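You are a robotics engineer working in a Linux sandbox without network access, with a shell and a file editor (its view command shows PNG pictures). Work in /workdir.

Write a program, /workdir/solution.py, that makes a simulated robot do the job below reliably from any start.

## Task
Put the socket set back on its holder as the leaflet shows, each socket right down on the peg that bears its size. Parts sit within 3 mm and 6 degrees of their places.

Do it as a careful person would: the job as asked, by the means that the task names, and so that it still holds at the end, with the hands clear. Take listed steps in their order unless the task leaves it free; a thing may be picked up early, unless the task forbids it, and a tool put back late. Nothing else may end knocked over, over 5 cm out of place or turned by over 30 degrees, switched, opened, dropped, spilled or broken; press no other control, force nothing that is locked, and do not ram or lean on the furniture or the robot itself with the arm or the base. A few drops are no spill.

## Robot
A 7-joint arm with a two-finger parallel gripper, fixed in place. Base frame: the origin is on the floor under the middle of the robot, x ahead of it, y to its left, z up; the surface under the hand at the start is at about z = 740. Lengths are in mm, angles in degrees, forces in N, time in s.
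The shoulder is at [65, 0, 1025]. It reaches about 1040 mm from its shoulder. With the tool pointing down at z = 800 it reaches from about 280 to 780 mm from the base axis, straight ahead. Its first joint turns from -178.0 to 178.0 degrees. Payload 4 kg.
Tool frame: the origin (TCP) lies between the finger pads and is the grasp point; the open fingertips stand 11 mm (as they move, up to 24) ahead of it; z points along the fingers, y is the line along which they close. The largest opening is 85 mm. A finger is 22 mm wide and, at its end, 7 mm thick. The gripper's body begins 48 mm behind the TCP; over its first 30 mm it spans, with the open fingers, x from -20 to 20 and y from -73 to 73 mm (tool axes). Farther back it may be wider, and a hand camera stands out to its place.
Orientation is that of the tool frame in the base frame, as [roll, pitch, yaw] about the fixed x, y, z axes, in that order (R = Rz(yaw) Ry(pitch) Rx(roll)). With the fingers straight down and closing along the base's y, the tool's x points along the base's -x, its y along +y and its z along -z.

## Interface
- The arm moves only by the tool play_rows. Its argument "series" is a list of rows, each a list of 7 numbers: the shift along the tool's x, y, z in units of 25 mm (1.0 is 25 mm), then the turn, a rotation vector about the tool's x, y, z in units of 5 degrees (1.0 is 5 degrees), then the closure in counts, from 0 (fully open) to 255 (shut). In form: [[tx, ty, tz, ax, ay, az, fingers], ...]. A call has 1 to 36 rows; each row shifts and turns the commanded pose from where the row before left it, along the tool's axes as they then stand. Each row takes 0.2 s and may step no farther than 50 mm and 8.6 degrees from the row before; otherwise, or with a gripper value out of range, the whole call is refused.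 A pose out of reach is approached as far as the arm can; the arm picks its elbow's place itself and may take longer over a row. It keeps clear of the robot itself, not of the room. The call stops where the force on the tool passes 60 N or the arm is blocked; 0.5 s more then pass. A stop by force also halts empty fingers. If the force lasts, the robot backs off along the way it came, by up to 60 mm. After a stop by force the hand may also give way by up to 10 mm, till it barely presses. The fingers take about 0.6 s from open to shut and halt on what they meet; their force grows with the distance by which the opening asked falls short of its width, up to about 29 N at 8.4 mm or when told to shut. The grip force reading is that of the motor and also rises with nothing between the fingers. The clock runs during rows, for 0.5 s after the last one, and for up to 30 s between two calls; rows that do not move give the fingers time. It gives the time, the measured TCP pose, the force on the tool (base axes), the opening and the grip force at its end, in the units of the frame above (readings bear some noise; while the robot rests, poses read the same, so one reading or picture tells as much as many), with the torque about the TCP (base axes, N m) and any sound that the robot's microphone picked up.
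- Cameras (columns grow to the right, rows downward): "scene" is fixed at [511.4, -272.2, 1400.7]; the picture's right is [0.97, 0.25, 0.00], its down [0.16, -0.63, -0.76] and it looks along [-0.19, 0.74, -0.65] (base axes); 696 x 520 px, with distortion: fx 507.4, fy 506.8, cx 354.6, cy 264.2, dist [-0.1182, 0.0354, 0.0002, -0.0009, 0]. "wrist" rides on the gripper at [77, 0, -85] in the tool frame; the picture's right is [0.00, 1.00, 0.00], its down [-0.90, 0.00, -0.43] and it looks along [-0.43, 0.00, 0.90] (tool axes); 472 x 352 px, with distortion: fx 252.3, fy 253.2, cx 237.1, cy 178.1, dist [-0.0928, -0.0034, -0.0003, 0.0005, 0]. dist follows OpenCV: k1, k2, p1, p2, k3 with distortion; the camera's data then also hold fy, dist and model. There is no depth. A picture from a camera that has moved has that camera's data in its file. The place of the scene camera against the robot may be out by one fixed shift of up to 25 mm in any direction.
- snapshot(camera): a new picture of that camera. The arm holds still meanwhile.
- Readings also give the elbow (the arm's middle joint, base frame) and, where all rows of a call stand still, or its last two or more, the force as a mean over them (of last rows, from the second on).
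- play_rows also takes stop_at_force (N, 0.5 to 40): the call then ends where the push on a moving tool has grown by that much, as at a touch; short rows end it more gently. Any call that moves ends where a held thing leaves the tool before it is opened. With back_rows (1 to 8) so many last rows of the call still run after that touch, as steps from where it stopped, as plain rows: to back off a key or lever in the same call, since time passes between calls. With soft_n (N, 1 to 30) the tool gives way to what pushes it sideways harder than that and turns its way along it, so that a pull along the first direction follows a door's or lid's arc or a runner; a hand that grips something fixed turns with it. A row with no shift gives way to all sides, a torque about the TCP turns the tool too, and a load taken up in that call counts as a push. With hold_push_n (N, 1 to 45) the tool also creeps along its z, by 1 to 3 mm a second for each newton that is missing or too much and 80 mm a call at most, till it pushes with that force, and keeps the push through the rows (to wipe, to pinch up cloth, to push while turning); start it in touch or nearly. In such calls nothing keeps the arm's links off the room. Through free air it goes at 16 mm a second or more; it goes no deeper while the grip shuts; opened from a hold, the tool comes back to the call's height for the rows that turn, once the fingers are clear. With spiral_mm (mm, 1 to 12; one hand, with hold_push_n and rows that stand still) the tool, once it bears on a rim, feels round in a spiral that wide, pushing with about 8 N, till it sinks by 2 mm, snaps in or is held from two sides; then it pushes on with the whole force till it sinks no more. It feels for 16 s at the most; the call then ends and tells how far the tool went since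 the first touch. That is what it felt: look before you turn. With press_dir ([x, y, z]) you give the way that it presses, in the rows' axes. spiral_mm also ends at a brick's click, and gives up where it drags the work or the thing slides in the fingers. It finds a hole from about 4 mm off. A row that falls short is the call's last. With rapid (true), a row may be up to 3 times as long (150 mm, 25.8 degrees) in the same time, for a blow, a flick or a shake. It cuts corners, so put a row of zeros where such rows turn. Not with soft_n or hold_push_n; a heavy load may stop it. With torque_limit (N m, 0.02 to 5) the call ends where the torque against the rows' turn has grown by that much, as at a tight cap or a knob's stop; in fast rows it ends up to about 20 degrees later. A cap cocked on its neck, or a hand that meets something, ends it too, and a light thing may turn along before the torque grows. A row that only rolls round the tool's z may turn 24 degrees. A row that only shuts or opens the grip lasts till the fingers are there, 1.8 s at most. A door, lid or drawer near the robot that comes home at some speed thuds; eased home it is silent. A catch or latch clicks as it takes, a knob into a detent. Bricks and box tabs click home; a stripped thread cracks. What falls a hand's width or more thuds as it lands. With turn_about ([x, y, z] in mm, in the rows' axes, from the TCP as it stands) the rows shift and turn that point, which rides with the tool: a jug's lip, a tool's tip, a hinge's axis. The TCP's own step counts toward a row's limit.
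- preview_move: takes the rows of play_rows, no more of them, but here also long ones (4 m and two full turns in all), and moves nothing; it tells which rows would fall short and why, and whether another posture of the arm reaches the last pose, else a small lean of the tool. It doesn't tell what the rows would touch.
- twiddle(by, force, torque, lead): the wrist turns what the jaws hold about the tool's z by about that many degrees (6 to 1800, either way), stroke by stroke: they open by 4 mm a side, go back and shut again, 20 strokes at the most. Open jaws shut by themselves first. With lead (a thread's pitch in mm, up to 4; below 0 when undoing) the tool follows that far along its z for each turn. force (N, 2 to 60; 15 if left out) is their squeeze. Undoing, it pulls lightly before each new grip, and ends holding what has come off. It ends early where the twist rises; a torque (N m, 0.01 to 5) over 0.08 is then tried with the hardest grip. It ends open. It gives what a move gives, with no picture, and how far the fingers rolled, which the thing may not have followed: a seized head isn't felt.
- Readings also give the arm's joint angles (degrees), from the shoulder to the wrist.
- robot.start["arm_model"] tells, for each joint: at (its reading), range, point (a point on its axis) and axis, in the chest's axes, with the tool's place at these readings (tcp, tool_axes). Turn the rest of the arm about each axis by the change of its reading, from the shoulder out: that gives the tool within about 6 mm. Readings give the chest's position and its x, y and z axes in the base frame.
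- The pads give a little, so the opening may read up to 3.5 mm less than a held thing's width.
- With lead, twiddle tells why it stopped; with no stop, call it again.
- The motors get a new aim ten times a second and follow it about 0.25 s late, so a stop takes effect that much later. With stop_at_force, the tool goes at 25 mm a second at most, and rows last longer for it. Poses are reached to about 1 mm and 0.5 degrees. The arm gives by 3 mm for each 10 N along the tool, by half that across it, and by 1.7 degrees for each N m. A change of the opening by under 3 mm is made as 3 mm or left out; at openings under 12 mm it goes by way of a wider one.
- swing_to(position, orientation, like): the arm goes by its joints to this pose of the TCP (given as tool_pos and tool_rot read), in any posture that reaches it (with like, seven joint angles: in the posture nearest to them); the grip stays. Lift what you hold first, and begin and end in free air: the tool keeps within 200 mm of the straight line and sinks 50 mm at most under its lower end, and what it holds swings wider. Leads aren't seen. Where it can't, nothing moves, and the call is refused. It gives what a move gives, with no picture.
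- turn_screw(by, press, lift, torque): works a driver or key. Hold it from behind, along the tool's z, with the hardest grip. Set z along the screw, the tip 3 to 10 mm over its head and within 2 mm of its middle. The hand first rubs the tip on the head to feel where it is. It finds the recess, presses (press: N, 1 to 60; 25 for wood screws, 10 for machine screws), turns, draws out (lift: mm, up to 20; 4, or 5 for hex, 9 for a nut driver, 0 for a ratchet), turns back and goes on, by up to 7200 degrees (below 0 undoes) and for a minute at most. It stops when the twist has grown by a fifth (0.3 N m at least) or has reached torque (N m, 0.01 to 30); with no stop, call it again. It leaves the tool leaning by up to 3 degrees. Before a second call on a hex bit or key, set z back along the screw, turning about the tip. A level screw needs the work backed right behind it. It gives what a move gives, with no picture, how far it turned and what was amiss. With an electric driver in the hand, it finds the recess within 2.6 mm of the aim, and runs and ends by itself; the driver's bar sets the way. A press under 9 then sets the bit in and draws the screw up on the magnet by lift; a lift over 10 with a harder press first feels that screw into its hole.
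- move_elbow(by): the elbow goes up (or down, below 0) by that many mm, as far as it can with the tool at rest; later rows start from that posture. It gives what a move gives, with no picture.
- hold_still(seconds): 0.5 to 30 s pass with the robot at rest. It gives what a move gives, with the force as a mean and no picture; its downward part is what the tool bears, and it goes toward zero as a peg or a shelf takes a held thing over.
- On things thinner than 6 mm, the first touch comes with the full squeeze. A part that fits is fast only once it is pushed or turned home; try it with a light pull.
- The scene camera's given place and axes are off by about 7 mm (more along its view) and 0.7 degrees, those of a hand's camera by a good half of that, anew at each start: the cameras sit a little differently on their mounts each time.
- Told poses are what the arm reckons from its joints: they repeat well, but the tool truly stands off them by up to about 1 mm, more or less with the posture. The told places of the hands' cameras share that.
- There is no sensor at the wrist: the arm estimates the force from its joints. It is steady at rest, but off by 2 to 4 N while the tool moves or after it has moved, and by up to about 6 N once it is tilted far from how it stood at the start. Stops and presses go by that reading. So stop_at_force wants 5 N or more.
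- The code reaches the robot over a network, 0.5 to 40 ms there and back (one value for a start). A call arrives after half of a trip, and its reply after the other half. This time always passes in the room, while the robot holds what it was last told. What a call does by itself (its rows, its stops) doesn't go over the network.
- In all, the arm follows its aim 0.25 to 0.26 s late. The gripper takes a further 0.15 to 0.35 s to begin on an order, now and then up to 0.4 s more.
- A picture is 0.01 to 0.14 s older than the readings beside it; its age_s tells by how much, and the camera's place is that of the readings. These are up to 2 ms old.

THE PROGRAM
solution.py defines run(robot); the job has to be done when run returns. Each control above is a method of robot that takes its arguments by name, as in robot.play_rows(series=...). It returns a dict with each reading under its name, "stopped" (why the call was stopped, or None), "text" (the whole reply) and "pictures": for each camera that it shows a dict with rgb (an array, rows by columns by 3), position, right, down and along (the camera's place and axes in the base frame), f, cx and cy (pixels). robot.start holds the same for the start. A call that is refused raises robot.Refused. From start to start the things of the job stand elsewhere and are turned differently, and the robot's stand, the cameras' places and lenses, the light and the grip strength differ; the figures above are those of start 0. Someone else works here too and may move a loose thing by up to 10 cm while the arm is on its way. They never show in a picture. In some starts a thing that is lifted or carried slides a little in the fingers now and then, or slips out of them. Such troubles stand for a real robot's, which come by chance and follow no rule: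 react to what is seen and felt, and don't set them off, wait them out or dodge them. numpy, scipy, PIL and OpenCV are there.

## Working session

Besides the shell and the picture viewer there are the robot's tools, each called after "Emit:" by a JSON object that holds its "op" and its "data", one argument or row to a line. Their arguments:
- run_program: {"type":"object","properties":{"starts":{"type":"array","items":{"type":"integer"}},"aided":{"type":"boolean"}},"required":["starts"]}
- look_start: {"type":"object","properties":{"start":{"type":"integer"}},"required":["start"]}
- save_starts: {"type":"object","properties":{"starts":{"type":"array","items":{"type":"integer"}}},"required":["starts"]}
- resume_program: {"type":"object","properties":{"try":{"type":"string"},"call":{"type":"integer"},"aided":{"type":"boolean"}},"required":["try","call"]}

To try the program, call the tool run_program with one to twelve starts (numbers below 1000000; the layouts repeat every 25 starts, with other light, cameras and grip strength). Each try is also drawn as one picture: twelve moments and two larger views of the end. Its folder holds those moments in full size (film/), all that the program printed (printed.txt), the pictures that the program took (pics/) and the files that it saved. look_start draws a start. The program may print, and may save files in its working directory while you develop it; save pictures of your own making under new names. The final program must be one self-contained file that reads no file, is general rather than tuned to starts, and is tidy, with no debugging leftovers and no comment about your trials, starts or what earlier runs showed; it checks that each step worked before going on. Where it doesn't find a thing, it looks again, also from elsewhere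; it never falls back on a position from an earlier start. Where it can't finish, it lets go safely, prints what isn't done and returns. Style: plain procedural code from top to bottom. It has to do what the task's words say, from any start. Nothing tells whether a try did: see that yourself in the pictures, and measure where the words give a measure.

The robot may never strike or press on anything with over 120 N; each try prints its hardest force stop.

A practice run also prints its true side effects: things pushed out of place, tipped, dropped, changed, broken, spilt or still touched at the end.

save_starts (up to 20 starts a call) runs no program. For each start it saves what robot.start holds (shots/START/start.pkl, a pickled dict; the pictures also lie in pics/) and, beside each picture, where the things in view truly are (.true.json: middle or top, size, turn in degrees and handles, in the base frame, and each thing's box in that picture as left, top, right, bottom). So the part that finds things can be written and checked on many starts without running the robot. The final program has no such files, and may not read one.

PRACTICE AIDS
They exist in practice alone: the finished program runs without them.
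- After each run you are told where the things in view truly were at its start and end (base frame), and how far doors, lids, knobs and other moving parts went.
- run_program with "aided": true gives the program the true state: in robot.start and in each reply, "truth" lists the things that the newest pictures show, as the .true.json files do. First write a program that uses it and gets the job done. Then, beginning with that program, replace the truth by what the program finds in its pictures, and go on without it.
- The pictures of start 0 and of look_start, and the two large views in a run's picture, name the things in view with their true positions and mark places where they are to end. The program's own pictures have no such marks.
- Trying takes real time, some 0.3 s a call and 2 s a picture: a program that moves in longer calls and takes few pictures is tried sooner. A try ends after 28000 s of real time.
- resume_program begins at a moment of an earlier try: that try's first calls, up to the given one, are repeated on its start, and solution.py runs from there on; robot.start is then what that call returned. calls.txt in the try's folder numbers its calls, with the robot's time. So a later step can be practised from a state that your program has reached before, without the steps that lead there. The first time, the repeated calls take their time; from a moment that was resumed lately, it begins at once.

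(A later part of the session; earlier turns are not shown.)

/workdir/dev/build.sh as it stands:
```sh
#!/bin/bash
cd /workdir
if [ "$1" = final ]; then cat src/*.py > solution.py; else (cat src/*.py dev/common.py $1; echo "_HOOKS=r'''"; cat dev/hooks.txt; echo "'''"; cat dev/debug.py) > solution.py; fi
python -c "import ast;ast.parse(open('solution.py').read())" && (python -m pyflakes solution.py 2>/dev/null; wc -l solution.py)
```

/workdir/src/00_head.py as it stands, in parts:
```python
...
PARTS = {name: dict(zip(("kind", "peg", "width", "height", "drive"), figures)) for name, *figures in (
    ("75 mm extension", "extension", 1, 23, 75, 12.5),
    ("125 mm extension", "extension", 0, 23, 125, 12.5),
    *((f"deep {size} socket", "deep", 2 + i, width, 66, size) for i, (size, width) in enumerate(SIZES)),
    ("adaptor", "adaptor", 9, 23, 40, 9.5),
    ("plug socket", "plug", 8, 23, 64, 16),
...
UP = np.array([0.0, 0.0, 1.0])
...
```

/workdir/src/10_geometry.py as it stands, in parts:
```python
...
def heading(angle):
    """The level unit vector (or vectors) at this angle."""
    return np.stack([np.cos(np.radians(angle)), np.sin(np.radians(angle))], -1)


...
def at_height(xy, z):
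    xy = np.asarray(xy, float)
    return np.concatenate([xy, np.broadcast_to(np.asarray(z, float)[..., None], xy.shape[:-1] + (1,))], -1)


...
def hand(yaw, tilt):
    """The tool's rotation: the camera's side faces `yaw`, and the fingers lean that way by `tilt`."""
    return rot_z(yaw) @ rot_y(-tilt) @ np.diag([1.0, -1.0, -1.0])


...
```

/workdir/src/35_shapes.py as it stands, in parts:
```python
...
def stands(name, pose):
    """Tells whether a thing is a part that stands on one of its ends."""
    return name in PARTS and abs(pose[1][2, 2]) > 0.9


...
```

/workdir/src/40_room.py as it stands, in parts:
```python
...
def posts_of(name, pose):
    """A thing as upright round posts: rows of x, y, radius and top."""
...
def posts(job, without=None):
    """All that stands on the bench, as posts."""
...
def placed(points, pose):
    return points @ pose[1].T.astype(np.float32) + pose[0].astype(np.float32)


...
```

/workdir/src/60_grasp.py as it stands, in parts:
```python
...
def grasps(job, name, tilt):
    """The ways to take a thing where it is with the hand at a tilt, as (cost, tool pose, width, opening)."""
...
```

```bash
cd /workdir && cat src/50_motion.py src/55_look.py
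```

```text
# ---------------------------------------------------------------- moving

def tool_pose(job):
    reading = job["reading"]
    return (np.array(reading["tool_pos"], float),
            Rotation.from_euler("xyz", reading["tool_rot"], degrees=True).as_matrix())


def difference(start, end):
    """The shift and the turn from one pose to another, in the first one's axes."""
    return start[1].T @ (end[0] - start[0]), Rotation.from_matrix(start[1].T @ end[1]).as_rotvec(degrees=True)


def between(start, end, share):
    shift, turn = difference(start, end)
    return start[0] + start[1] @ shift * share, start[1] @ Rotation.from_rotvec(turn * share, degrees=True).as_matrix()


def line(start, end, step=40.0):
    """The poses of a straight move, a row apart, without the first."""
    shift, turn = difference(start, end)
    count = int(np.ceil(max(np.linalg.norm(shift) / step, np.linalg.norm(turn) / 7.5, 1e-6)))
    return [between(start, end, (i + 1) / count) for i in range(count)]


def play(job, poses, **options):
    """Plays one call's rows through the poses. Tells whether it ran without a stop."""
    closure = float(np.clip(round((OPEN - job["opening"]) * 255 / OPEN), 0, 255))
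    rows = [[*map(float, shift / 25), *map(float, turn / 5), closure]
            for shift, turn in map(difference, [job["aim"]] + poses, poses)]
    job["reading"] = job["robot"].play_rows(series=rows, **options)
    job["aim"] = tool_pose(job) if job["reading"]["stopped"] else poses[-1]
    return not job["reading"]["stopped"]


def follow(job, poses, opening=None, **options):
    """Goes through the poses in free air. Tells whether the hand came to the last one."""
    if opening is not None:
        job["opening"] = opening
    for first in range(0, len(poses), 36):
        if not play(job, poses[first:first + 36], **options):
            return False
        shift, turn = difference(job["aim"], tool_pose(job))
        if np.linalg.norm(shift) > 12 or np.linalg.norm(turn) > 4:
            job["aim"] = tool_pose(job)
            return False
    job["aim"] = between(job["aim"], tool_pose(job), 0.25)
    return True


def move(job, pose, opening=None, step=40.0, **options):
    return follow(job, line(job["aim"], pose, step), opening, **options)


def set_fingers(job, opening):
    """Opens or shuts the hand where it is."""
    job["opening"] = opening
    if not play(job, [job["aim"]]):
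        play(job, [job["aim"]])


def within_reach(pose):
    """The pose, drawn towards the robot or pushed away from it as far as the elbow needs."""
    wrist = pose[0] - WRIST_TO_TCP * pose[1][:, 2] - SHOULDER
    radius = np.hypot(*wrist[:2])
    allowed = np.clip(radius, *np.sqrt(np.maximum(np.array([268.0, 724.0]) ** 2 - wrist[2] ** 2, 150 ** 2)))
    return pose[0] + at_height(wrist[:2], 0) * (allowed / radius - 1), pose[1]


def polar(pose):
    """Radius, bearing and height about the robot, with the hand's yaw from that bearing and its tilt."""
    out = pose[0][:2] - SHOULDER[:2]
    yaw, tilt = yaw_and_tilt(pose[1])
    roll = posture(pose)[6]
    return np.array([np.hypot(*out), bearing(out), pose[0][2], roll + wrap(yaw - bearing(out) - roll), tilt])


def sweep(start, end, step=38.0):
    """The poses of a move round the robot that never rolls the wrist through its stop, without the first."""
    a, b = polar(start), polar(end)
    d = b - a
    length = np.linalg.norm([d[0], np.radians(d[1]) * max(a[0], b[0]), d[2]])
    count = int(np.ceil(max(length / step, np.hypot(d[1] + d[3], d[4]) / 7, 1e-6)))
    poses = [start]
    for radius, turn, z, yaw, tilt in np.linspace(a, b, count + 1)[1:-1]:
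        poses += line(poses[-1], within_reach((at_height(SHOULDER[:2] + radius * heading(turn), z),
                                               hand(turn + yaw, tilt))), 46)
    return poses[1:] + line(poses[-1], end, 46)


def travel(job, goal, opening=None):
    """Goes straight up as far as needed, across above all things and straight down to a pose in free air."""
    opening = job["opening"] if opening is None else opening
    points, step = hand_points(round(max(job["reading"]["opening"], opening) / 5) * 5)[::2], 38
    if job["held"]:
        points, step = np.concatenate([points, placed(body_points(job["held"]), job["grip"])]), 20
    obstacles, start, floor = posts(job), job["aim"], ceiling(job)
    level, best, best_room = min(start[0][2], goal[0][2]), None, -np.inf
    while best is None or (best_room < 12 and level < 1130):
        up, down = (within_reach(raised(pose, level - pose[0][2])) if level > pose[0][2] else pose
                    for pose in (start, goal))
        across = sweep(up, down, step)
        room = min(min(clearance(job, spots, obstacles), spots[:, 2].min() - floor + 14)
                   for spots in (placed(points, pose) for pose in [up] + across))
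        if room > best_room + 1:
            best, best_room = (up, across, down), room
        level += np.clip(14 - room, 10, 40)
    up, poses, down = best
    if up is not start:
        poses = line(start, up, step) + [up] + poses
    if down is not goal:
        poses = poses + [down] + line(down, goal, step)
    arrived = follow(job, poses, opening)
    if arrived and abs(job["reading"]["joint angles"][2]) > 45 and abs(yaw_and_tilt(goal[1])[1]) < 46:
        job["reading"] = job["robot"].move_elbow(by=250)
    return arrived


def back_off(job, by=70.0):
    """Goes straight up, as far as the arm can of that."""
    move(job, within_reach(raised(job["aim"], by)), step=20)


def bear_down(job, tool, force, pivot=None, steer=0.6, beyond=2.0):
    """Lowers the hand towards a pose in short steps, until it pushes with `force` or is `beyond` the pose, and eases
    off again. Gives how far above the pose the hand came to rest.

    Under load the arm yields sideways, so each step steers it back. With a pivot, the hand rocks about the vertical
    through it while the way down is hard.
    """
    at_rest, last, rocked = np.array(job["reading"]["ft_force"]), np.inf, 0
    for _ in range(26):
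        off, push = tool_pose(job)[0] - tool[0], job["reading"]["ft_force"] - at_rest
        stuck, last = last - off[2] < 0.3, off[2]
        rock = pivot is not None and stuck and push[2] > 8 and off[2] > 1.5 and rocked < 4
        if off[2] < -beyond or (stuck and push[2] > force - 1.5 and not rock):
            break
        down = np.clip((force - push[2]) / 2, 0, 3)
        aim = job["aim"][0] + np.r_[push[:2] / 8 - steer * off[:2], -down], tool[1]
        rocked += rock
        swings = [turned(aim, pivot, side * (1 + 1.5 * rocked)) for side in (1, 1, 0, -1, -1)] if rock else []
        if not play(job, swings + [aim]):
            break
    left = tool_pose(job)[0][2] - tool[0][2]
    move(job, (tool_pose(job)[0], tool[1]), step=8)
    return left


def straighten_arm(job):
    """Brings the elbow up, high over the bench, when the arm stands twisted."""
    joints = job["reading"]["joint angles"]
    if abs(joints[2]) < 55 and joints[1] > -20:
        return
    position, rotation = job["aim"]
    move(job, within_reach((at_height(position[:2], max(position[2], 1090)), rotation)))
    turn = outwards(position)
    goal = at_height(SHOULDER[:2] + 400 * heading(turn), 1100), hand(turn + np.clip(polar(job["aim"])[3], -100, 100), 0)
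    job["reading"] = job["robot"].swing_to(
        position=goal[0].tolist(), orientation=Rotation.from_matrix(goal[1]).as_euler("xyz", degrees=True).tolist(),
        like=posture(goal).tolist())
    job["aim"] = tool_pose(job)


def snapshot(job):
    view = prepared(job["robot"].snapshot(camera="wrist")["pictures"]["wrist"])
    return with_edges(corrected(view, job["mount"]), job["reading"]["opening"])


def look_at(job, target, distance, lean=0.0, side=0.0):
    """Takes a picture of a point from this far. The line of sight leans by `lean`, and comes from the far side of
    the point as the robot sees it, turned by about `side`."""
    obstacles, points = posts(job), hand_points(OPEN)[::2]
    best, best_cost = None, np.inf
    for turn, tilt in itertools.product(sorted(range(-150, 151, 15), key=lambda a: abs(a - side)), range(-10, 46, 5)):
        off_axis = lean - CAMERA_LEAN + tilt
        cost = abs(off_axis) / 6 + abs(turn - side) / (4 if lean else 12)
        if not -21 <= off_axis <= 13 or cost >= best_cost:
            continue
        rotation = hand(outwards(target) + turn, tilt)
        back = at_height(heading(lean)[1] * heading(outwards(target) + turn), heading(lean)[0])
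        wanted = target + distance * back - rotation @ CAMERA_AT
        rise = max(0.0, ceiling(job) - placed(points, (wanted, rotation))[:, 2].min())
        for extra in (0, 20, 40, 70, 100):
            pose = within_reach((wanted + back / back[2] * (rise + extra), rotation))
            if joint_room(pose) > 0 and clearance(job, placed(points, pose), obstacles) > 14:
                cost += (rise + extra) / 4 + np.linalg.norm(np.cross(pose[0] - wanted, back)) / 1.5
                if cost < best_cost:
                    best, best_cost = pose, cost
                break
    if best is not None:
        travel(job, best, OPEN)
    return snapshot(job)


def look_from(job, target, distance, lean, direction):
    """Takes a picture of a point from the side that lies in a direction of the base frame."""
    side = wrap(direction - outwards(target))
    return look_at(job, target, distance, *((lean, side) if abs(side) < 100 else (-lean, wrap(side - 180))))


# ---------------------------------------------------------------- looking for things

def view_from_above(job, place, distance=350, lean=0.0, side=0.0):
    """A picture of a place on the bench, given in the holder's frame."""
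    return look_at(job, at_height(from_frame(job["holder"], place), TABLE), distance, lean, side)


def scan_bench(job, shift=0.0):
    return [view_from_above(job, (u + shift, v - shift / 2))
            for i, u in enumerate((-230, -85, 60, 205, 350, 495)) for v in (-310, -150, 30)[::(-1) ** i]]


def locate_holder(job):
    """Finds the holder roughly: from the room's camera, else by looking round from high up."""
    frame = spot_holder(prepared(job["robot"].start["pictures"]["scene"]))
    if frame is None:
        frame = spot_holder(prepared(job["robot"].snapshot(camera="scene")["pictures"]["scene"]))
    for turn in np.arange(5) * 35 - 30:
        if frame is not None:
            break
        follow(job, sweep(job["aim"], (at_height(SHOULDER[:2] + 430 * heading(turn), 1110), hand(turn, 25))), OPEN)
        frame = spot_holder(snapshot(job))
    return frame


def find_missing(job, views, fallen):
    """Notes where the things are that have no known place, as far as the views show them."""
    for name in set(TOOLS) - set(job["places"]):
        pose = find_tool(job, views, name, BENCH_LOW, BENCH_HIGH)
        if pose is not None:
            job["places"][name] = pose
    names = [name for name in PARTS if name not in job["places"]]
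    if names:
        job["places"].update(find_parts(job, views, names, BENCH_LOW, BENCH_HIGH, fallen))


def survey(job):
    """Measures the hand camera's mount, the holder and the bench, and finds the things. Tells whether it could."""
    straighten_arm(job)
    job["holder"] = locate_holder(job)
    if job["holder"] is None:
        return False
    job["leaflet"] = np.r_[from_frame(job["holder"], [150, 70]), job["holder"][2]], 350
    way, views = np.sign(polar(job["aim"])[3]) or 1, []
    for shift in (0, 50):
        for side, lean, distance in ((120, 20, 300), (45, 25, 330), (-120, 20, 300), (-45, 0, 300)):
            views.append(view_from_above(job, (150 + shift, -50 - shift), distance, lean, side * way))
        views += scan_bench(job, shift)
        fit = next(filter(None, (calibrate(views, depth * np.eye(6)[2]) for depth in (0, 15, -15))), None)
        if fit is not None:
            job["holder"] = fit[1]
            true_views = [corrected(view, fit[0]) for view in views]
            if map_bench(job, true_views):
                job["mount"] = fit[0]
                find_missing(job, true_views, False)
                return True
    return False


def still_there(job, views, name):
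    """Tells whether the views leave it likely that a thing is where it was last seen."""
    pose = job["places"][name]
    showing = views_of(views, top_of(name, pose), 3)
    if not showing:
        return True
    if stands(name, pose):
        return fit_standing(job, showing, name, pose, 2.4)[1] > 0.25
    return search(showing, name, pose, [2 * SHIFT_X, 2 * SHIFT_Y], 5)[1] > 0.25


def take_stock(job, near=None, views=()):
    """Looks round a point and over the whole bench for the things that are not where they were."""
    views = list(views)
    if near is not None:
        views += [view_from_above(job, np.clip(into_frame(job["holder"], near) + step, BENCH_LOW + 60,
                                               BENCH_HIGH - [60, 180]), 290)
                  for step in ((0, 0), (90, 60), (90, -100), (-90, -100), (-90, 60))]
    job["scans"] += 1
    views += scan_bench(job, 35 * (job["scans"] % 3 - 1))
    for name in set(job["places"]) - job["done"]:
        if not still_there(job, views, name):
            del job["places"][name]
    find_missing(job, views, True)


def square_scores(views, pose):
    """How clearly the rim of the square at the bottom of a socket shows, for each of the three ways it can lie."""
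    scores = []
    for turn in (0, 60, 120):
        rotation = pose[1] @ rot_z(turn)
        inner, rim = (placed(polygon(4, width, 12, 8)[0], (pose[0], rotation)) for width in (10.4, 12.7))
        directions = polygon(4, 10.4, 12, 8)[1] @ rotation.T
        scores.append(np.mean([np.nan_to_num(edge_strength(view, inner, directions) + np.mean(
            sample(view, view["tones"], rim) - sample(view, view["tones"], inner), -1)) for view in views]))
    return np.array(scores)


def measure_standing(job, name):
    """Close views of a standing part and its exact pose, which is None if that part does not stand there."""
    pose = job["places"][name]
    views = [look_at(job, top_of(name, pose), 135, 25, side) for side in (45, -45)]
    pose, score = fit_standing(job, views, name, pose, 5, 9)
    if on_plate(job, pose[0]):
        pose, _ = search(views, name, pose, [3 * SHIFT_X, 3 * SHIFT_Y, 10 * SHIFT_Z], (7, 7, 11))
        pose, score = fit_standing(job, views, name, pose, 2)
    if score < 0.5 * FOUND:
        return views, None
    views.append(look_at(job, top_of(name, pose), 120, 0, -30))
    place, floor = pose[0][:2], top_of(name, pose)[2] - PARTS[name]["height"]
    expected = name, 180 * (pose[1][2, 2] < 0)
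    rivals = {(other, 0) for other in set(PARTS) - job["done"]
              if abs(PARTS[other]["height"] - PARTS[name]["height"]) < 13} | {(name, 180 * is_socket(name)), expected}
    fits = {(other, tip): fit_standing(job, views, other, resting(other, place, floor, 0, tip), 1.6)
            for other, tip in rivals}
    other, tip = max(fits, key=lambda rival: fits[rival][1] + 0.08 * (rival == expected))
    pose, score = fits[other, tip]
    if score < FOUND:
        return views, None
    if other != name:
        job["places"][other] = pose
        return views, None
    for scale in (1, 0.4):
        pose, _ = search(views, name, pose, [0.6 * scale * SHIFT_X, 0.6 * scale * SHIFT_Y, 4 * scale * SPIN], 5)
    if tip or not is_socket(name):
        return views, pose
    for side in (15, 60, -75):
        views.append(look_at(job, top_of(name, pose), 120, 0, side))
        scores = square_scores(views[2:], pose)
        if np.diff(np.sort(scores))[-1] > 0.35:
            break
    return views, (pose[0], pose[1] @ rot_z(60 * scores.argmax()))


def reversed_part(name, pose):
    """The pose of a part that lies in the same place, end for end."""
    return composed(pose, (PARTS[name]["height"] * UP, rot_y(180)))


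def top_end_score(views, name, pose):
    """How much speaks for a lying socket's top being where the pose has it: its hexagon, its figures, the square."""
    height, score = PARTS[name]["height"], 0.0
    for top in (True, False):
        points, directions = end_contour(name, top)
        turns = [pose[1] @ rot_z(turn) for turn in np.linspace(0, 60 if top else 90, 9)[1:]]
        facing = [view for view in views
                  if unit(view["position"] - placed(height * top * UP, pose)) @ pose[1][:, 2] * (2 * top - 1) > 0.3]
        score += max(sum(np.nan_to_num(edge_strength(view, placed(points, (pose[0], turn)), directions @ turn.T)).mean()
                         for view in facing) for turn in turns)
    return score


def measure_lying(job, name):
    """Close views of a lying thing and its exact pose, which is None if it does not lie there."""
    pose = job["places"][name]
    middle, along = middle_of(name, pose), long_axis(name, pose)
    if name in TOOLS:
        views = [look_at(job, middle + shift * along, 190, lean, side)
                 for shift, lean, side in ((-50, 20, 60), (0, 0, 0), (50, 20, -60))]
    else:
        views = [look_from(job, middle, 150, lean, bearing(along) + side)
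                 for lean, side in ((40, 0), (25, 90), (40, 180), (25, 270))]
    poses = [pose] if name in TOOLS else [pose, reversed_part(name, pose)]
    pose, score = max((fit_lying(views, name, each, 6, 6) for each in poses), key=lambda fit: fit[1])
    flat = resting(name, middle_of(name, pose)[:2], floor_at(job, middle), bearing(long_axis(name, pose)), 90 * (name in PARTS))
    if np.linalg.norm(placed(body_points(name), flat) - placed(body_points(name), pose), axis=1).max() < 3.5:
        pose, score = fit_lying(views, name, flat, 1.5)
    if score * (finish_agrees(job, views, name, pose) if name in PARTS else 1) < FOUND:
        return views, None
    if is_socket(name):
        pose = max(pose, reversed_part(name, pose), key=lambda each: top_end_score(views, name, each))
    return views, pose


def measure(job, name):
    return (measure_standing if stands(name, job["places"][name]) else measure_lying)(job, name)


def inspect(job, name):
    """Measures a thing from close by and checks those round it. Tells whether it was found."""
    for _ in range(4):
        if name not in job["places"]:
            take_stock(job)
            continue
        views, pose = measure(job, name)
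        if pose is None:
            take_stock(job, job["places"].pop(name)[0], views)
            continue
        job["places"][name] = pose
        views.append(look_at(job, middle_of(name, pose), 300))
        moved = [other for other, place in job["places"].items()
                 if other not in job["done"] and np.linalg.norm(place[0] - pose[0]) < 230
                 and not still_there(job, views[-1:] if other == name else views, other)]
        if moved:
            take_stock(job, job["places"][moved[0]][0], views[-1:])
        if job["places"].get(name) is pose:
            return True
    return False
```

```bash
cd /workdir && cat src/60_grasp.py src/70_place.py src/90_run.py
```

```text
# ---------------------------------------------------------------- choosing grips and places

def width_at(name, along):
    """A thing's greatest diameter under a pad, at this place along its length."""
    axis = 0 if name in TOOLS else 2
    return max(2 * radius for a, b, radius in rods(name) if a[axis] - 13 < along < b[axis] + 13)


def grips(name, pose):
    """How a thing may go between the pads, best first: (point in its own frame, width, the hand's yaws)."""
    lengthwise = bearing(long_axis(name, pose)) + np.array([0, 180])
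    if name in TOOLS:
        return [(np.array([x, 0, 14.0]), width_at(name, x), lengthwise) for x in TOOLS[name]["grips"]]
    kind, _, _, height, _ = PARTS[name].values()
    if stands(name, pose):
        z = {"extension": height - 35, "adaptor": 21}.get(kind, height - 13 if pose[1][2, 2] > 0 else 13)
        return [(z * UP, width_at(name, z), bearing(pose[1][:, 0]) + np.arange(0, 360, 7.5))]
    across = [(z * UP, width_at(name, z), lengthwise) for z in height * np.array([0.58, 0.75, 0.4, 0.2])]
    by_the_ends = [(height / 2 * UP + shift * pose[1][:, 1] @ pose[1], height, lengthwise + 90) for shift in (0, 4, -4)]
    return across + by_the_ends * (height < OPEN - 8)


def pose_cost(job, pose, openings, obstacles, swing=0.0, pivot=None):
    """What speaks against bringing the hand down to a pose, and swinging it a little there; inf if it can't be done."""
    room, tilt = min(joint_room(pose), joint_room(raised(pose, 50))), yaw_and_tilt(pose[1])[1]
    if room < 0 or abs(tilt) > 71 or abs(pose[1][2, 1]) > 0.1:
        return np.inf
    poses = [turned(pose, pivot, angle) for angle in (-swing, swing)] if swing else [pose]
    gap = min(clearance(job, placed(hand_points(round(opening)), each), obstacles)
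              for each in poses for opening in openings)
    if gap < 1.2:
        return np.inf
    return 24 / min(gap, 10) + max(0, 12 - room) / 3 + max(0, abs(posture(pose)[6]) - 80) / 20 + abs(tilt) / 16


def grasps(job, name, tilt):
    """The ways to take a thing where it is with the hand at a tilt, as (cost, tool pose, width, opening)."""
    pose, obstacles, options = job["places"][name], posts(job, name), []
    own = np.array(posts_of(name, pose), np.float32)
    for rank, (point, width, yaws) in enumerate(grips(name, pose)):
        palm = hand_points(round(width))
        palm = palm[palm[:, 2] < -45]
        for rotation in (hand(yaw, tilt) for yaw in yaws):
            for penalty, margin, lift in ((0, 7, 0), (3, 4, 0), (4, 6, 3), (6, 4, 3), (9, 2.5, 4.5), (9, 5, 6.5)):
                tool = placed(point, pose) + lift * UP - rotation[:, 2] * (tip_ahead(width) - 11), rotation
                opening = min(width + 2 * margin, OPEN)
                cost = pose_cost(job, tool, (opening, width), obstacles)
                if cost < np.inf and clearance(job, placed(palm, tool), own) > 2:
                    options.append((cost + penalty + 1.5 * rank, tool, width, opening))
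                if cost < 8 or joint_room(tool) < 0:
                    break
    return sorted(options, key=lambda option: option[0])


def home(job, name, turn=0):
    """The pose in which a thing sits right on the holder."""
    place = TOOLS[name]["home"] if name in TOOLS else PEGS[PARTS[name]["peg"]]
    return at_height(from_frame(job["holder"], place), PLATE), rot_z(job["holder"][2] + turn)


def free_spots(job, name):
    """A few places on the open bench, well within reach, with the most room round them."""
    places, obstacles = job["bench"]["grid"][::5, ::5].reshape(-1, 2), posts(job, name)
    places = places[inset(job, places) > 35]
    room = np.min([inset(job, places) + 25, (np.linalg.norm(places[:, None] - obstacles[:, :2], axis=2)
                                             - obstacles[:, 2]).min(1)], 0)
    worth = np.minimum(room, 120) - np.maximum(abs(np.linalg.norm(places - SHOULDER[:2], axis=1) - 510) - 70, 0)
    spots = []
    for place in places[np.argsort(-worth)]:
        if len(spots) < 6 and all(np.linalg.norm(place - spot) > 55 for spot in spots):
            spots.append(place)
    return spots


def goals(job, name, grip, purpose, spots):
    """Where a thing that is held at `grip` may go: to its "home", or to "stand" or "lie" on one of the spots."""
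    if purpose == "home":
        return [home(job, name, turn) for turn in range(0, 90 if name in TOOLS else 360, 90)]
    x, y, z = long_axis(name, grip)
    if abs(y) > 0.5:
        tilt = 0
    else:
        tilt = wrap(90 - bearing([x, -z])) if purpose == "stand" else wrap(-bearing([x, -z]) - 15, 180) + 15
    poses = []
    for spot, turn in itertools.product(spots, range(-120, 121, 30)):
        rotation = hand(outwards(spot) + turn, tilt) @ grip[1]
        axis = long_axis(name, (0, rotation))
        level = resting(name, spot, TABLE, 0, 90 * (purpose == "lie" and name in PARTS))
        pose = middle_of(name, level) - middle_of(name, (0, rotation)), rotation
        suits = axis[2] > 0.99 if purpose == "stand" else name in TOOLS or abs(axis[:2] @ heading(outwards(spot))) < 0.6
        if suits and inset(job, placed(body_points(name), pose)).min() > 15:
            poses.append(pose)
    return poses


def best_goal(job, name, grip, width, purpose, spots=()):
    """(cost, goal) for the best of a held thing's goals; the cost is inf if the hand can bring it to none."""
    best, obstacles = (np.inf, None), posts(job, name)
    swing = 5 * (purpose == "home" and name in PARTS)
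    for goal in goals(job, name, grip, purpose, spots):
        cost = pose_cost(job, composed(goal, inverse(grip)), (width + 7,), obstacles, swing, goal[0])
        if purpose != "home" and cost < best[0]:
            body = placed(body_points(name), goal)
            gap = (np.linalg.norm(body[:, None, :2] - obstacles[:, :2], axis=2) - obstacles[:, 2]).min()
            cost += 200 / min(gap, 80) - 2.5 if gap > 15 else np.inf
        if cost < best[0]:
            best = cost, goal
    return best


def plan_grasp(job, name, purpose):
    """The best (tool pose, width, opening) for taking a thing so that the purpose can be served, or None."""
    best, best_cost, spots = None, np.inf, free_spots(job, name)
    for tilt in (0, 5, 10, -10, 15, 20, -20, 28, -28, 35, -35, 42, 55, 62):
        for cost, tool, width, opening in grasps(job, name, tilt)[:48]:
            if cost + 2.4 >= best_cost:
                break
            cost += best_goal(job, name, composed(inverse(tool), job["places"][name]), width, purpose, spots)[0]
            if cost < best_cost:
                best, best_cost = (tool, width, opening), cost
        if best_cost < 6.5 + abs(tilt) / 8:
            break
    return best


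# ---------------------------------------------------------------- taking and carrying things

def holding(job):
    return abs(job["reading"]["opening"] - job["width"] + 0.5) < 3.5


def let_go(job, margin=3.5):
    set_fingers(job, min(job["width"] + 2 * margin, OPEN))
    job["held"] = None
    back_off(job, 45)


def seen_in_hand(job):
    """Where the hand's camera shows the top of the held part: how far, across its sight, from where it should be."""
    name, view, tool = job["held"], snapshot(job), tool_pose(job)
    pose = start = composed(tool, job["grip"])
    across = np.cross(tool[1][:, 1], unit(top_of(name, pose) - view["position"]))
    for scale in (1, 0.15):
        pose, _ = search([view], name, pose, [9 * scale * shift_along(across), 5 * scale * SPIN,
                                              (0.5 + scale) * shift_along(tool[1][:, 1])], (19, 3, 5))
    return (pose[0] - start[0]) @ across


def take(job, name, tool, width, opening):
    """Grips a thing at a planned pose. Tells whether it is in the hand."""
    pose = job["places"][name]
    above = max(top for _, _, _, top in posts_of(name, pose)) - tool[0][2] + 45
    if not travel(job, raised(tool, above), opening):
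        back_off(job)
        return False
    if not still_there(job, [snapshot(job)], name):
        return False
    if not move(job, tool, step=10, stop_at_force=12):
        back_off(job)
        return False
    set_fingers(job, SHUT)
    job.update(held=name, grip=composed(inverse(tool_pose(job)), pose), width=width)
    if not holding(job):
        let_go(job, (opening - width) / 2)
        return False
    del job["places"][name]
    return True


def kept(job):
    """Tells whether the thing is still in the hand. If it has slipped out, it is looked for once it lies still."""
    if holding(job):
        return True
    job["held"] = None
    job["reading"] = job["robot"].hold_still(seconds=3)
    take_stock(job, tool_pose(job)[0])
    return False


def carry(job, goal, above):
    """Brings the held thing over a goal. Tells whether it came there."""
    for _ in range(2):
        arrived = travel(job, raised(composed(goal, inverse(job["grip"])), above))
        if not kept(job) or arrived:
            return job["held"] is not None
        back_off(job, 40)
    return False


# ---------------------------------------------------------------- setting things down

def set_down(job, purpose):
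    """Stands or lays the held thing on a free spot of the bench. Tells whether the hand is then empty."""
    name = job["held"]
    _, goal = best_goal(job, name, job["grip"], job["width"], purpose, free_spots(job, name))
    if goal is not None and carry(job, goal, 14):
        tool = composed(goal, inverse(job["grip"]))
        move(job, raised(tool, 5), step=5, stop_at_force=8)
        bear_down(job, tool, 5, beyond=5)
        if kept(job):
            job["places"][name] = goal
            let_go(job, 7)
    return job["held"] is None


def push_home(job, name):
    """Presses a part right down on its peg with the fingertips. Tells whether its top then is as low as it should."""
    pose, obstacles = job["places"][name], posts(job, name)
    opening = PARTS[name]["width"] - 16 if PARTS[name]["drive"] > 16 else SHUT
    options = []
    for turn, tilt in itertools.product(range(-90, 91, 15), (0, 5, 10)):
        rotation = hand(yaw_and_tilt(job["aim"][1])[0] + turn, tilt)
        tool = top_of(name, pose) - rotation[:, 2] * tip_ahead(opening) + 11 * heading(tilt)[1] * UP, rotation
        options.append((pose_cost(job, tool, (opening,), obstacles) + abs(turn) / 30 + tilt, tool))
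    tool = min(options, key=lambda option: option[0])[1]
    set_fingers(job, opening)
    high = np.inf
    if move(job, raised(tool, 22), step=20) and move(job, raised(tool, 6), step=8):
        for force, steer in ((24, 0.6), (32, 0.0), (40, 0.0)):
            high = bear_down(job, tool, force, steer=steer)
            if high < 0.7:
                break
    back_off(job, 40)
    return -2 < high < 1.2


def put_on_peg(job, name):
    """Works the held part onto its peg and pushes it home. Tells whether it sits right.

    The square in a socket can lie in three ways under its hexagon, so the other two are tried when it won't go on.
    """
    seen = seen_in_hand(job)
    for turn, force in ((0, 15), (60, 15), (60, 15), (60, 22)) if is_socket(name) else ((0, 15), (0, 22)):
        job["grip"] = composed(job["grip"], (0 * UP, rot_z(turn)))
        _, goal = best_goal(job, name, job["grip"], job["width"], "home")
        if goal is None:
            continue
        if not carry(job, goal, PEG_HEIGHT + 12):
            return False
        slid = seen_in_hand(job) - seen
        tool = composed(goal, inverse(job["grip"]))
        move(job, raised(tool, PEG_HEIGHT + 2), step=10)
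        left = bear_down(job, tool, force, goal[0])
        if not kept(job):
            return False
        if left < 6:
            job["places"][name] = goal
            let_go(job)
            return push_home(job, name)
        back_off(job, 20)
    return False


def put_in_cradle(job, name):
    """Lays the held tool in its cradle. Tells whether the camera then shows it there."""
    goal = home(job, name)
    if not carry(job, goal, CRADLE_HEIGHT + 12):
        return False
    tool = composed(goal, inverse(job["grip"]))
    move(job, raised(tool, CRADLE_HEIGHT + 2), step=10)
    left = bear_down(job, tool, 8)
    if not kept(job) or left > 4:
        return False
    job["places"][name] = goal
    let_go(job)
    _, pose = measure_lying(job, name)
    return pose is not None and np.linalg.norm(pose[0] - goal[0]) < 2.2 and np.trace(pose[1].T @ goal[1]) > 2.997


# ---------------------------------------------------------------- the job

def purposes(name, pose):
    """What may be done next with a thing, best first."""
    if name in TOOLS:
        return "home", "lie"
    if stands(name, pose):
        return ("home", "stand") if pose[1][2, 2] > 0 else ("lie",)
    return "stand", "lie"


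def put_back(job, name):
    """Brings a thing to its place, by way of a free spot where it has to be turned up or taken anew."""
    for _ in range(9):
        if not inspect(job, name):
            return False
        plans = ((purpose, plan_grasp(job, name, purpose)) for purpose in purposes(name, job["places"][name]))
        purpose, plan = next(((purpose, plan) for purpose, plan in plans if plan), (None, None))
        if plan is None:
            return False
        if not take(job, name, *plan):
            continue
        if purpose == "home":
            if (put_in_cradle if name in TOOLS else put_on_peg)(job, name):
                return True
            purpose = "lie" if name in TOOLS else "stand"
        if job["held"] and not set_down(job, purpose):
            return False
    return False


def run(robot):
    job = dict(robot=robot, reading=robot.start, opening=OPEN, mount=np.zeros(6), places={}, clutter=[], done=set(),
               held=None, scans=0)
    job["aim"] = tool_pose(job)
    if survey(job):
        for name in ORDER:
            if put_back(job, name):
                job["done"].add(name)
    view_from_above(job, (150, -80), 330)
    print("Not done:", [name for name in ORDER if name not in job["done"]])
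```

```bash
cd /workdir && cat dev/lib.py dev/hooks.txt dev/debug.py dev/common.py dev/resume.py; echo ------; cat /tmp/x.py; echo -----; cat /tmp/q.py; ls runs dev/cache cache
```

```text
import sys,time,pickle,json,glob
for f in sorted(glob.glob('src/*.py')): exec(compile(open(f).read(),f,'exec'))
exec(open('dev/common.py').read())
np.set_printoptions(suppress=True,linewidth=200,precision=2)
def unraw(v): return dict(v,pixels=v['rgb'].astype(np.float32))
SETS=['009_start21','010_start22']+[f'011_start{i}' for i in (0,2,5,11,12,15,24,13)]
def data(run):
    d=pickle.load(open(f'cache/{run}.pkl','rb'))
    d['views']=[unraw(v) for v in d['views']]; d['close']={k:[unraw(v) for v in x] for k,x in d['close'].items()}; return d
def uncorrected(v,mount):
    axes=Rotation.from_rotvec(mount[3:],degrees=True).as_matrix().T@v['axes']
    return dict(v,axes=axes,position=v['position']-mount[:3]@axes)
def tile(ims,n,path='/tmp/v.png'):
    ims=[np.clip(np.nan_to_num(i),0,255).astype(np.uint8) for i in ims]; ims=[np.dstack([i]*3) if i.ndim==2 else i for i in ims]
    ims=ims+[ims[0]*0]*(-len(ims)%n)
    cv2.imwrite(path,np.vstack([np.hstack(ims[i:i+n]) for i in range(0,len(ims),n)])[:,:,::-1])
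def gam(a,g=.6): return 255*(np.clip(np.nan_to_num(a),0,255)/255.)**g
def top_patch(v,xy,z,half=26,k=4,yaw=0):
    g=np.arange(-half,half,1/k); U,V=np.meshgrid(g,-g); return sample(v,v['pixels'],at_height(from_frame(np.r_[xy,yaw],np.dstack([U,V])),z),0)
NEW=[1,3,4,6,7,8,9,10,14,16,17,18]
def data2(s,run='012'):
    d=pickle.load(open(f'runs/{run}_start{s}/data.pkl','rb'))
    d['views']=[unraw(v) for v in d['views']]; d['close']={k:[unraw(v) for v in x] for k,x in d['close'].items()}; return d
def load_run(run):
    d=pickle.load(open(f'runs/{run}/meta.pkl','rb')); d['run']=run
    files=sorted(glob.glob(f'runs/{run}/pics/*_wrist.png'),key=lambda f:int(f.split('/')[-1].split('_')[0]))[-len(d['meta']):]
    for m,f in zip(d['meta'],files): m['file']=f
    return d
def raw_view(d,m): return with_edges(prepared(dict(m['cam'],rgb=cv2.imread(m['file'])[:,:,::-1].copy())),m['reading']['opening'])
def view_of(d,m): return corrected(raw_view(d,m),d['job']['mount'])
def _pp(n,p): return f"{_f(middle_of(n,p),0)} axis {bearing(long_axis(n,p)):.0f}/{np.degrees(np.arcsin(long_axis(n,p)[2].clip(-1,1))):.0f}"
_wrap('survey',lambda j,a,k,r:f"{r} holder {_f(j['holder'],2)} mount {_f(j['mount'],2)} missing {[n for n in ORDER if n not in j['places']]}")
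def _fm(job,views,fallen):
    miss=[n for n in ORDER if n not in job['places']]; _fm0(job,views,fallen)
    if fallen:
        for n in miss: log('  FIND',n,_pp(n,job['places'][n]) if n in job['places'] else 'NONE','true',_tr(n))
_fm0,find_missing=find_missing,_fm
_wrap('measure',lambda j,a,k,r:f"{a[0]} {len(r[0])} views "+('NONE' if r[1] is None else _pp(a[0],r[1])+' '+_err(a[0],r[1])))
_wrap('put_in_cradle',lambda j,a,k,r:f"{r}")
_wrap('measure_lying',lambda j,a,k,r:f"{a[0]} off home {_f(into_frame(j['holder'],r[1][0])-TOOLS[a[0]]['home'])} z {r[1][0][2]:.1f} yaw {wrap(bearing(r[1][1][:,0])-j['holder'][2]):.1f}" if a[0] in TOOLS and r[1] else None)
_wrap('plan_grasp',lambda j,a,k,r:a[1]+' '+('NONE' if r is None else f"tilt {yaw_and_tilt(r[0][1])[1]:.0f} q {_f(posture(r[0])[3:],0)} width {r[1]} open {r[2]} gap {clearance(j,placed(hand_points(round(r[2])),r[0]),posts(j,a[0])):.1f}"))
_wrap('take',lambda j,a,k,r:f"{r} opening {j['reading']['opening']} q {_f(j['reading']['joint angles'],0)}")
_wrap('seen_in_hand',lambda j,a,k,r:f"{r:.1f} "+_err(j['held'],composed(tool_pose(j),j['grip'])))
_wrap('bear_down',lambda j,a,k,r:f"{a[1]} left {r:.1f} xy {_f((tool_pose(j)[0]-a[0][0])[:2])} tilt {yaw_and_tilt(a[0][1])[1]:.0f} {'held' if j['held'] else 'tips'}")
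_wrap('push_home',lambda j,a,k,r:(snapshot(j),f"{a[0]} {r} "+_err(a[0],j['places'][a[0]]))[1])
_wrap('set_down',lambda j,a,k,r:f"{a[0]} {r} q {_f(j['reading']['joint angles'],0)}")
_wrap('put_back',lambda j,a,k,r:f"{a[0]} {r}\n")

# ---- development logging (not part of the final program)
import time as _time, pickle as _pickle
_LOG=open('log.txt','w'); _T={}; _J={}; _N=[0,0]; _META=[]; _ALL={}
def log(*a):
    j=_J.get('job'); print(f"[{_N[0]}|{j['reading']['t'] if j else 0:.0f}]",*a,file=_LOG,flush=True)
def _f(x,n=1): return np.round(np.asarray(x,float),n).tolist()
class _Robot:
    def __init__(s,r): s.r=r; s.start=r.start; s.Refused=r.Refused
    def __getattr__(s,k):
        f=getattr(s.r,k)
        def g(**kw):
            r=f(**kw); _N[0]+=1; j=_J.get('job')
            if k=='snapshot':
                _N[1]+=1; _T.clear(); _T.update({my_name(t['name']):t for t in r.get('truth') or []}); _ALL.update(_T)
                if j and kw['camera']=='wrist':
                    _META.append(dict(call=_N[0],truth=dict(_T),cam={a:b for a,b in r['pictures']['wrist'].items() if a!='rgb'},reading={a:b for a,b in j['reading'].items() if a not in('pictures','truth')},held=j['held'],grip=j.get('grip'),places=dict(j['places']),done=set(j['done'])))
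            elif r.get('stopped') or 'sound' in r['text'].lower() or 'heard' in r['text'].lower(): log('  CALL',k,len(kw.get('series',[])),r.get('stopped'),_f(r['ft_force']),'at',_f(r['tool_pos'],0),'open',r['opening'],[l for l in r['text'].split('\n') if 'sound' in l.lower() or 'heard' in l.lower()])
            return r
        return g
def _true(name):
    t=_T.get(name)
    return t and (np.array(t['centre']),t['yaw'],t['tilt'])
def _mid(name,pose): return pose[0]+pose[1][:,2]*(PARTS[name]['height']/2 if name in PARTS else {'ratchet':18,'spinner':13}[name])
def _err(name,pose):
    t=_true(name)
    if not t: return ''
    return f"true-est {_f(t[0]-_mid(name,pose))} yaw {wrap(t[1]-bearing(pose[1][:,0]),90):.0f} tilt {t[2]}"
def _wrap(fn,after):
    if fn not in globals(): return
    orig=globals()[fn]
    def g(job,*a,**k):
        _J['job']=job; t=_time.time(); r=orig(job,*a,**k)
        try: m=after(job,a,k,r)
        except Exception as e: m=f'logerr {e!r}'
        if m is not None: log(fn,m)
        return r
    globals()[fn]=g
def _rel(job,g,g0):
    n=job['held']; p=grip_points(n)[0][0]; return f"d {_f(placed(p,g)-placed(p,g0))} r {_f(Rotation.from_matrix(g[1]@g0[1].T).as_rotvec(degrees=True))}"
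def _tr(n): t=_ALL.get(n); return t and (t['centre'],t['yaw'],t['tilt'])
exec(_HOOKS)
_run=run
def run(robot):
    try: _run(_Robot(robot))
    finally:
        j=_J.get('job')
        if j: _pickle.dump(dict(meta=_META,job={k:v for k,v in j.items() if k not in('robot','reading')}),open('meta.pkl','wb'))
WORDS={'fourteen':14,'eighteen':18,'twenty-one':21,'twenty-four':24,'twenty-seven':27,'thirty-two':32}
def my_name(n):
    w=n.split()
    if w[0] in('deep','short'): return f'{w[0]} {WORDS[w[1]]} socket'
    return {'tall socket extension':'125 mm extension','low socket extension':'75 mm extension','spark plug socket':'plug socket','drive adaptor':'adaptor','blue ratchet':'ratchet','red spinner':'spinner'}.get(n,n)

def restore(robot,run,call):
    import pickle
    d=pickle.load(open(f'/workdir/runs/{run}/meta.pkl','rb')); m=[m for m in d['meta'] if m['call']<=call][-1]
    job=dict(d['job'],robot=robot,reading=robot.start,places=m['places'],done=m['done'],held=m['held'],grip=m['grip'])
    job['aim']=tool_pose(job); job['opening']=SHUT if job['held'] else robot.start['opening']; _J['job']=job
    return job
------
_LAID=set(); _purposes=purposes
def purposes(name,pose):
    if name not in _LAID and name in PARTS:
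        _LAID.add(name); return ("lie",)+_purposes(name,pose)
    return _purposes(name,pose)
-----
exec(open('dev/lib.py').read())
J=pickle.load(open('cache/jobs.pkl','rb'))
for s in map(int,sys.argv[1:]):
  job=J[s]; job['held']=None
  for n in ORDER:
    out=[]; t=time.time()
    for k in range(5):
      ps=purposes(n,job['places'][n]); 
      if k==0 and n in PARTS and s==7: ps=('lie',)+ps
      for purpose in ps:
        p=plan_grasp(job,n,purpose)
        if p: break
      else: out.append('NONE'); break
      grip=composed(inverse(p[0]),job['places'][n]); c,g=best_goal(job,n,grip,p[1],purpose,free_spots(job,n)); T=composed(g,inverse(grip))
      out.append(f"{purpose} {yaw_and_tilt(p[0][1])[1]:.0f}>{yaw_and_tilt(T[1])[1]:.0f} w{p[1]} {pose_cost(job,p[0],p[1:],posts(job,n)):.0f}/{c:.0f}"+(f" {into_frame(job['holder'],g[0]).round()}" if purpose!='home' else '')); job['places'][n]=g
      if purpose=='home': break
    job['places'][n]=home(job,n)
    if len(out)>1 or out[0]=='NONE': print(s,n,out,f'{time.time()-t:.0f}s')
cache:
009_start21.pkl
010_start22.pkl
011_start0.pkl
011_start11.pkl
011_start12.pkl
011_start13.pkl
011_start15.pkl
011_start2.pkl
011_start24.pkl
011_start5.pkl
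F1.pkl
F10.pkl
F14.pkl
F16.pkl
F17.pkl
F18.pkl
F3.pkl
F4.pkl
F6.pkl
F7.pkl
F8.pkl
F9.pkl
fits.pkl
jobs.pkl
rim.pkl

runs:
003_start3
004_start3
005_start3
006_start3
007_start3
008_start3
009_start21
010_start22
011_start0
011_start11
011_start12
011_start13
011_start15
011_start2
011_start24
011_start5
012_start1
012_start10
012_start14
012_start16
012_start17
012_start18
012_start3
012_start4
012_start6
012_start7
012_start8
012_start9
013_start1
013_start3
013_start5
014_start11
014_start13
014_start2
014_start6
014_start7
014_start8
015_start8
016_start8ls: cannot access 'dev/cache': No such file or directory
```

View /workdir/start0/pics/000_scene.png

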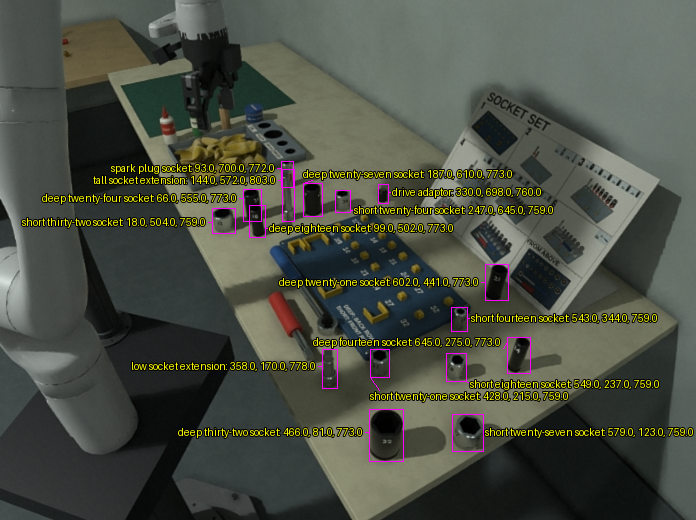

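```bash
cd /workdir && python - <<'E'
import re
p='src/60_grasp.py'; s=open(p).read()
s=s.replace('''def grasps(job, name, tilt):
    """The ways to take a thing where it is with the hand at a tilt, as (cost, tool pose, width, opening)."""
    pose, obstacles, options = job["places"][name], posts(job, name), []
    own = np.array(posts_of(name, pose), np.float32)
''','''def grasps(job, name, tilt, purpose):
    """The ways to take a thing where it is with the hand at a tilt, as (cost, tool pose, width, opening).

    A thin part that is to be laid down is taken with the corners of the pads, so that it meets the bench first.
    """
    pose, obstacles, options = job["places"][name], posts(job, name), []
    own = np.array(posts_of(name, pose), np.float32)
    aside = np.sign(tilt) * max(0.0, 17 - PARTS[name]["width"] / 2) if purpose == "lie" and stands(name, pose) else 0
''')
s=s.replace('''        for rotation in (hand(yaw, tilt) for yaw in yaws):
            for penalty''','''        for yaw in yaws:
            rotation = hand(yaw, tilt)
            between_pads = placed(point, pose) - at_height(aside * heading(yaw), 0)
            for penalty''')
s=s.replace("tool = placed(point, pose) + lift * UP","tool = between_pads + lift * UP")
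s=s.replace("grasps(job, name, tilt)[:48]","grasps(job, name, tilt, purpose)[:48]")
open(p,'w').write(s)
E
python /tmp/q.py 7
```

```text
7 75 mm extension ['lie 62>-28 w16 11/14 [ -62. -305.]', 'stand -20>70 w16 7/12 [ 515. -195.]', 'home 0>-0 w16 2/2'] 30s
7 125 mm extension ['lie 62>-28 w16 9/14 [-118. -310.]', 'stand -20>70 w16 7/10 [ -70. -270.]', 'home 0>0 w16 2/3'] 25s
7 deep 14 socket ['lie 62>-28 w22.0 8/12 [-103. -276.]', 'stand -20>70 w22.0 8/10 [ -70. -270.]', 'home 0>0 w22.0 2/2'] 25s
7 deep 18 socket ['lie 62>-28 w26.0 9/11 [-103. -276.]', 'stand -20>70 w26.0 6/11 [ -70. -270.]', 'home 0>0 w26.0 2/2'] 37s
7 deep 21 socket ['lie 62>-28 w30.0 8/11 [-103. -276.]', 'stand -20>70 w30.0 7/11 [ -70. -270.]', 'home 0>-0 w30.0 2/2'] 27s
7 deep 24 socket ['lie 62>-28 w34.0 8/11 [ -37. -264.]', 'stand -20>70 w34.0 5/11 [ -70. -270.]', 'home 0>-0 w34.0 2/2'] 31s
7 deep 27 socket ['lie 62>-28 w38.0 9/7 [-103. -276.]', 'stand -20>70 w38.0 6/11 [ -70. -270.]', 'home 0>-0 w38.0 2/2'] 31s
7 deep 32 socket ['lie 62>-28 w44.0 10/5 [ 437. -255.]', 'stand -20>70 w44.0 4/11 [ -70. -270.]', 'home 0>0 w44.0 2/2'] 33s
7 adaptor ['lie 62>-28 w23.0 10/11 [ 460. -238.]', 'stand -20>70 w23.0 7/11 [ 515. -210.]', 'home 5>5 w23.0 3/4'] 34s
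7 plug socket ['lie 62>-28 w23.0 9/11 [ 438. -255.]', 'stand -20>70 w23.0 7/10 [ -70. -270.]', 'home 0>-0 w23.0 2/2'] 36s
7 short 14 socket ['lie 62>-28 w22.0 9/11 [ 460. -239.]', 'stand -20>70 w22.0 8/12 [ 515. -210.]', 'home 0>0 w22.0 2/3'] 33s
7 short 18 socket ['lie -28>62 w26.0 4/17 [ -55. -258.]', 'stand 62>-28 w26.0 13/5 [ 470. -255.]', 'home 0>-0 w26.0 2/4'] 41s
7 short 21 socket ['lie -28>62 w30.0 4/17 [ -55. -258.]', 'stand 62>-28 w30.0 15/5 [ 455. -255.]', 'home 0>-0 w30.0 2/4'] 55s
7 short 24 socket ['lie 62>-28 w34.0 8/10 [ 445. -239.]', 'stand -28>62 w34.0 6/11 [ -70. -270.]', 'home 5>5 w34.0 3/4'] 23s
7 short 27 socket ['lie 62>-28 w38.0 9/7 [428. -90.]', 'stand -28>62 w38.0 8/10 [ 440. -105.]', 'home 5>5 w38.0 3/5'] 44s
7 short 32 socket ['lie 62>-28 w44.0 9/5 [ 452. -135.]', 'stand -28>62 w44.0 5/10 [-130. -210.]', 'home 5>5 w44.0 3/5'] 37s
```

```bash
cd /workdir && grep -n "aside" src/60_grasp.py && dev/build.sh /tmp/x.py
```

```text
45:    aside = np.sign(tilt) * max(0.0, 17 - PARTS[name]["width"] / 2) if purpose == "lie" and stands(name, pose) else 0
51:            between_pads = placed(point, pose) - at_height(aside * heading(yaw), 0)
1651 solution.py
```

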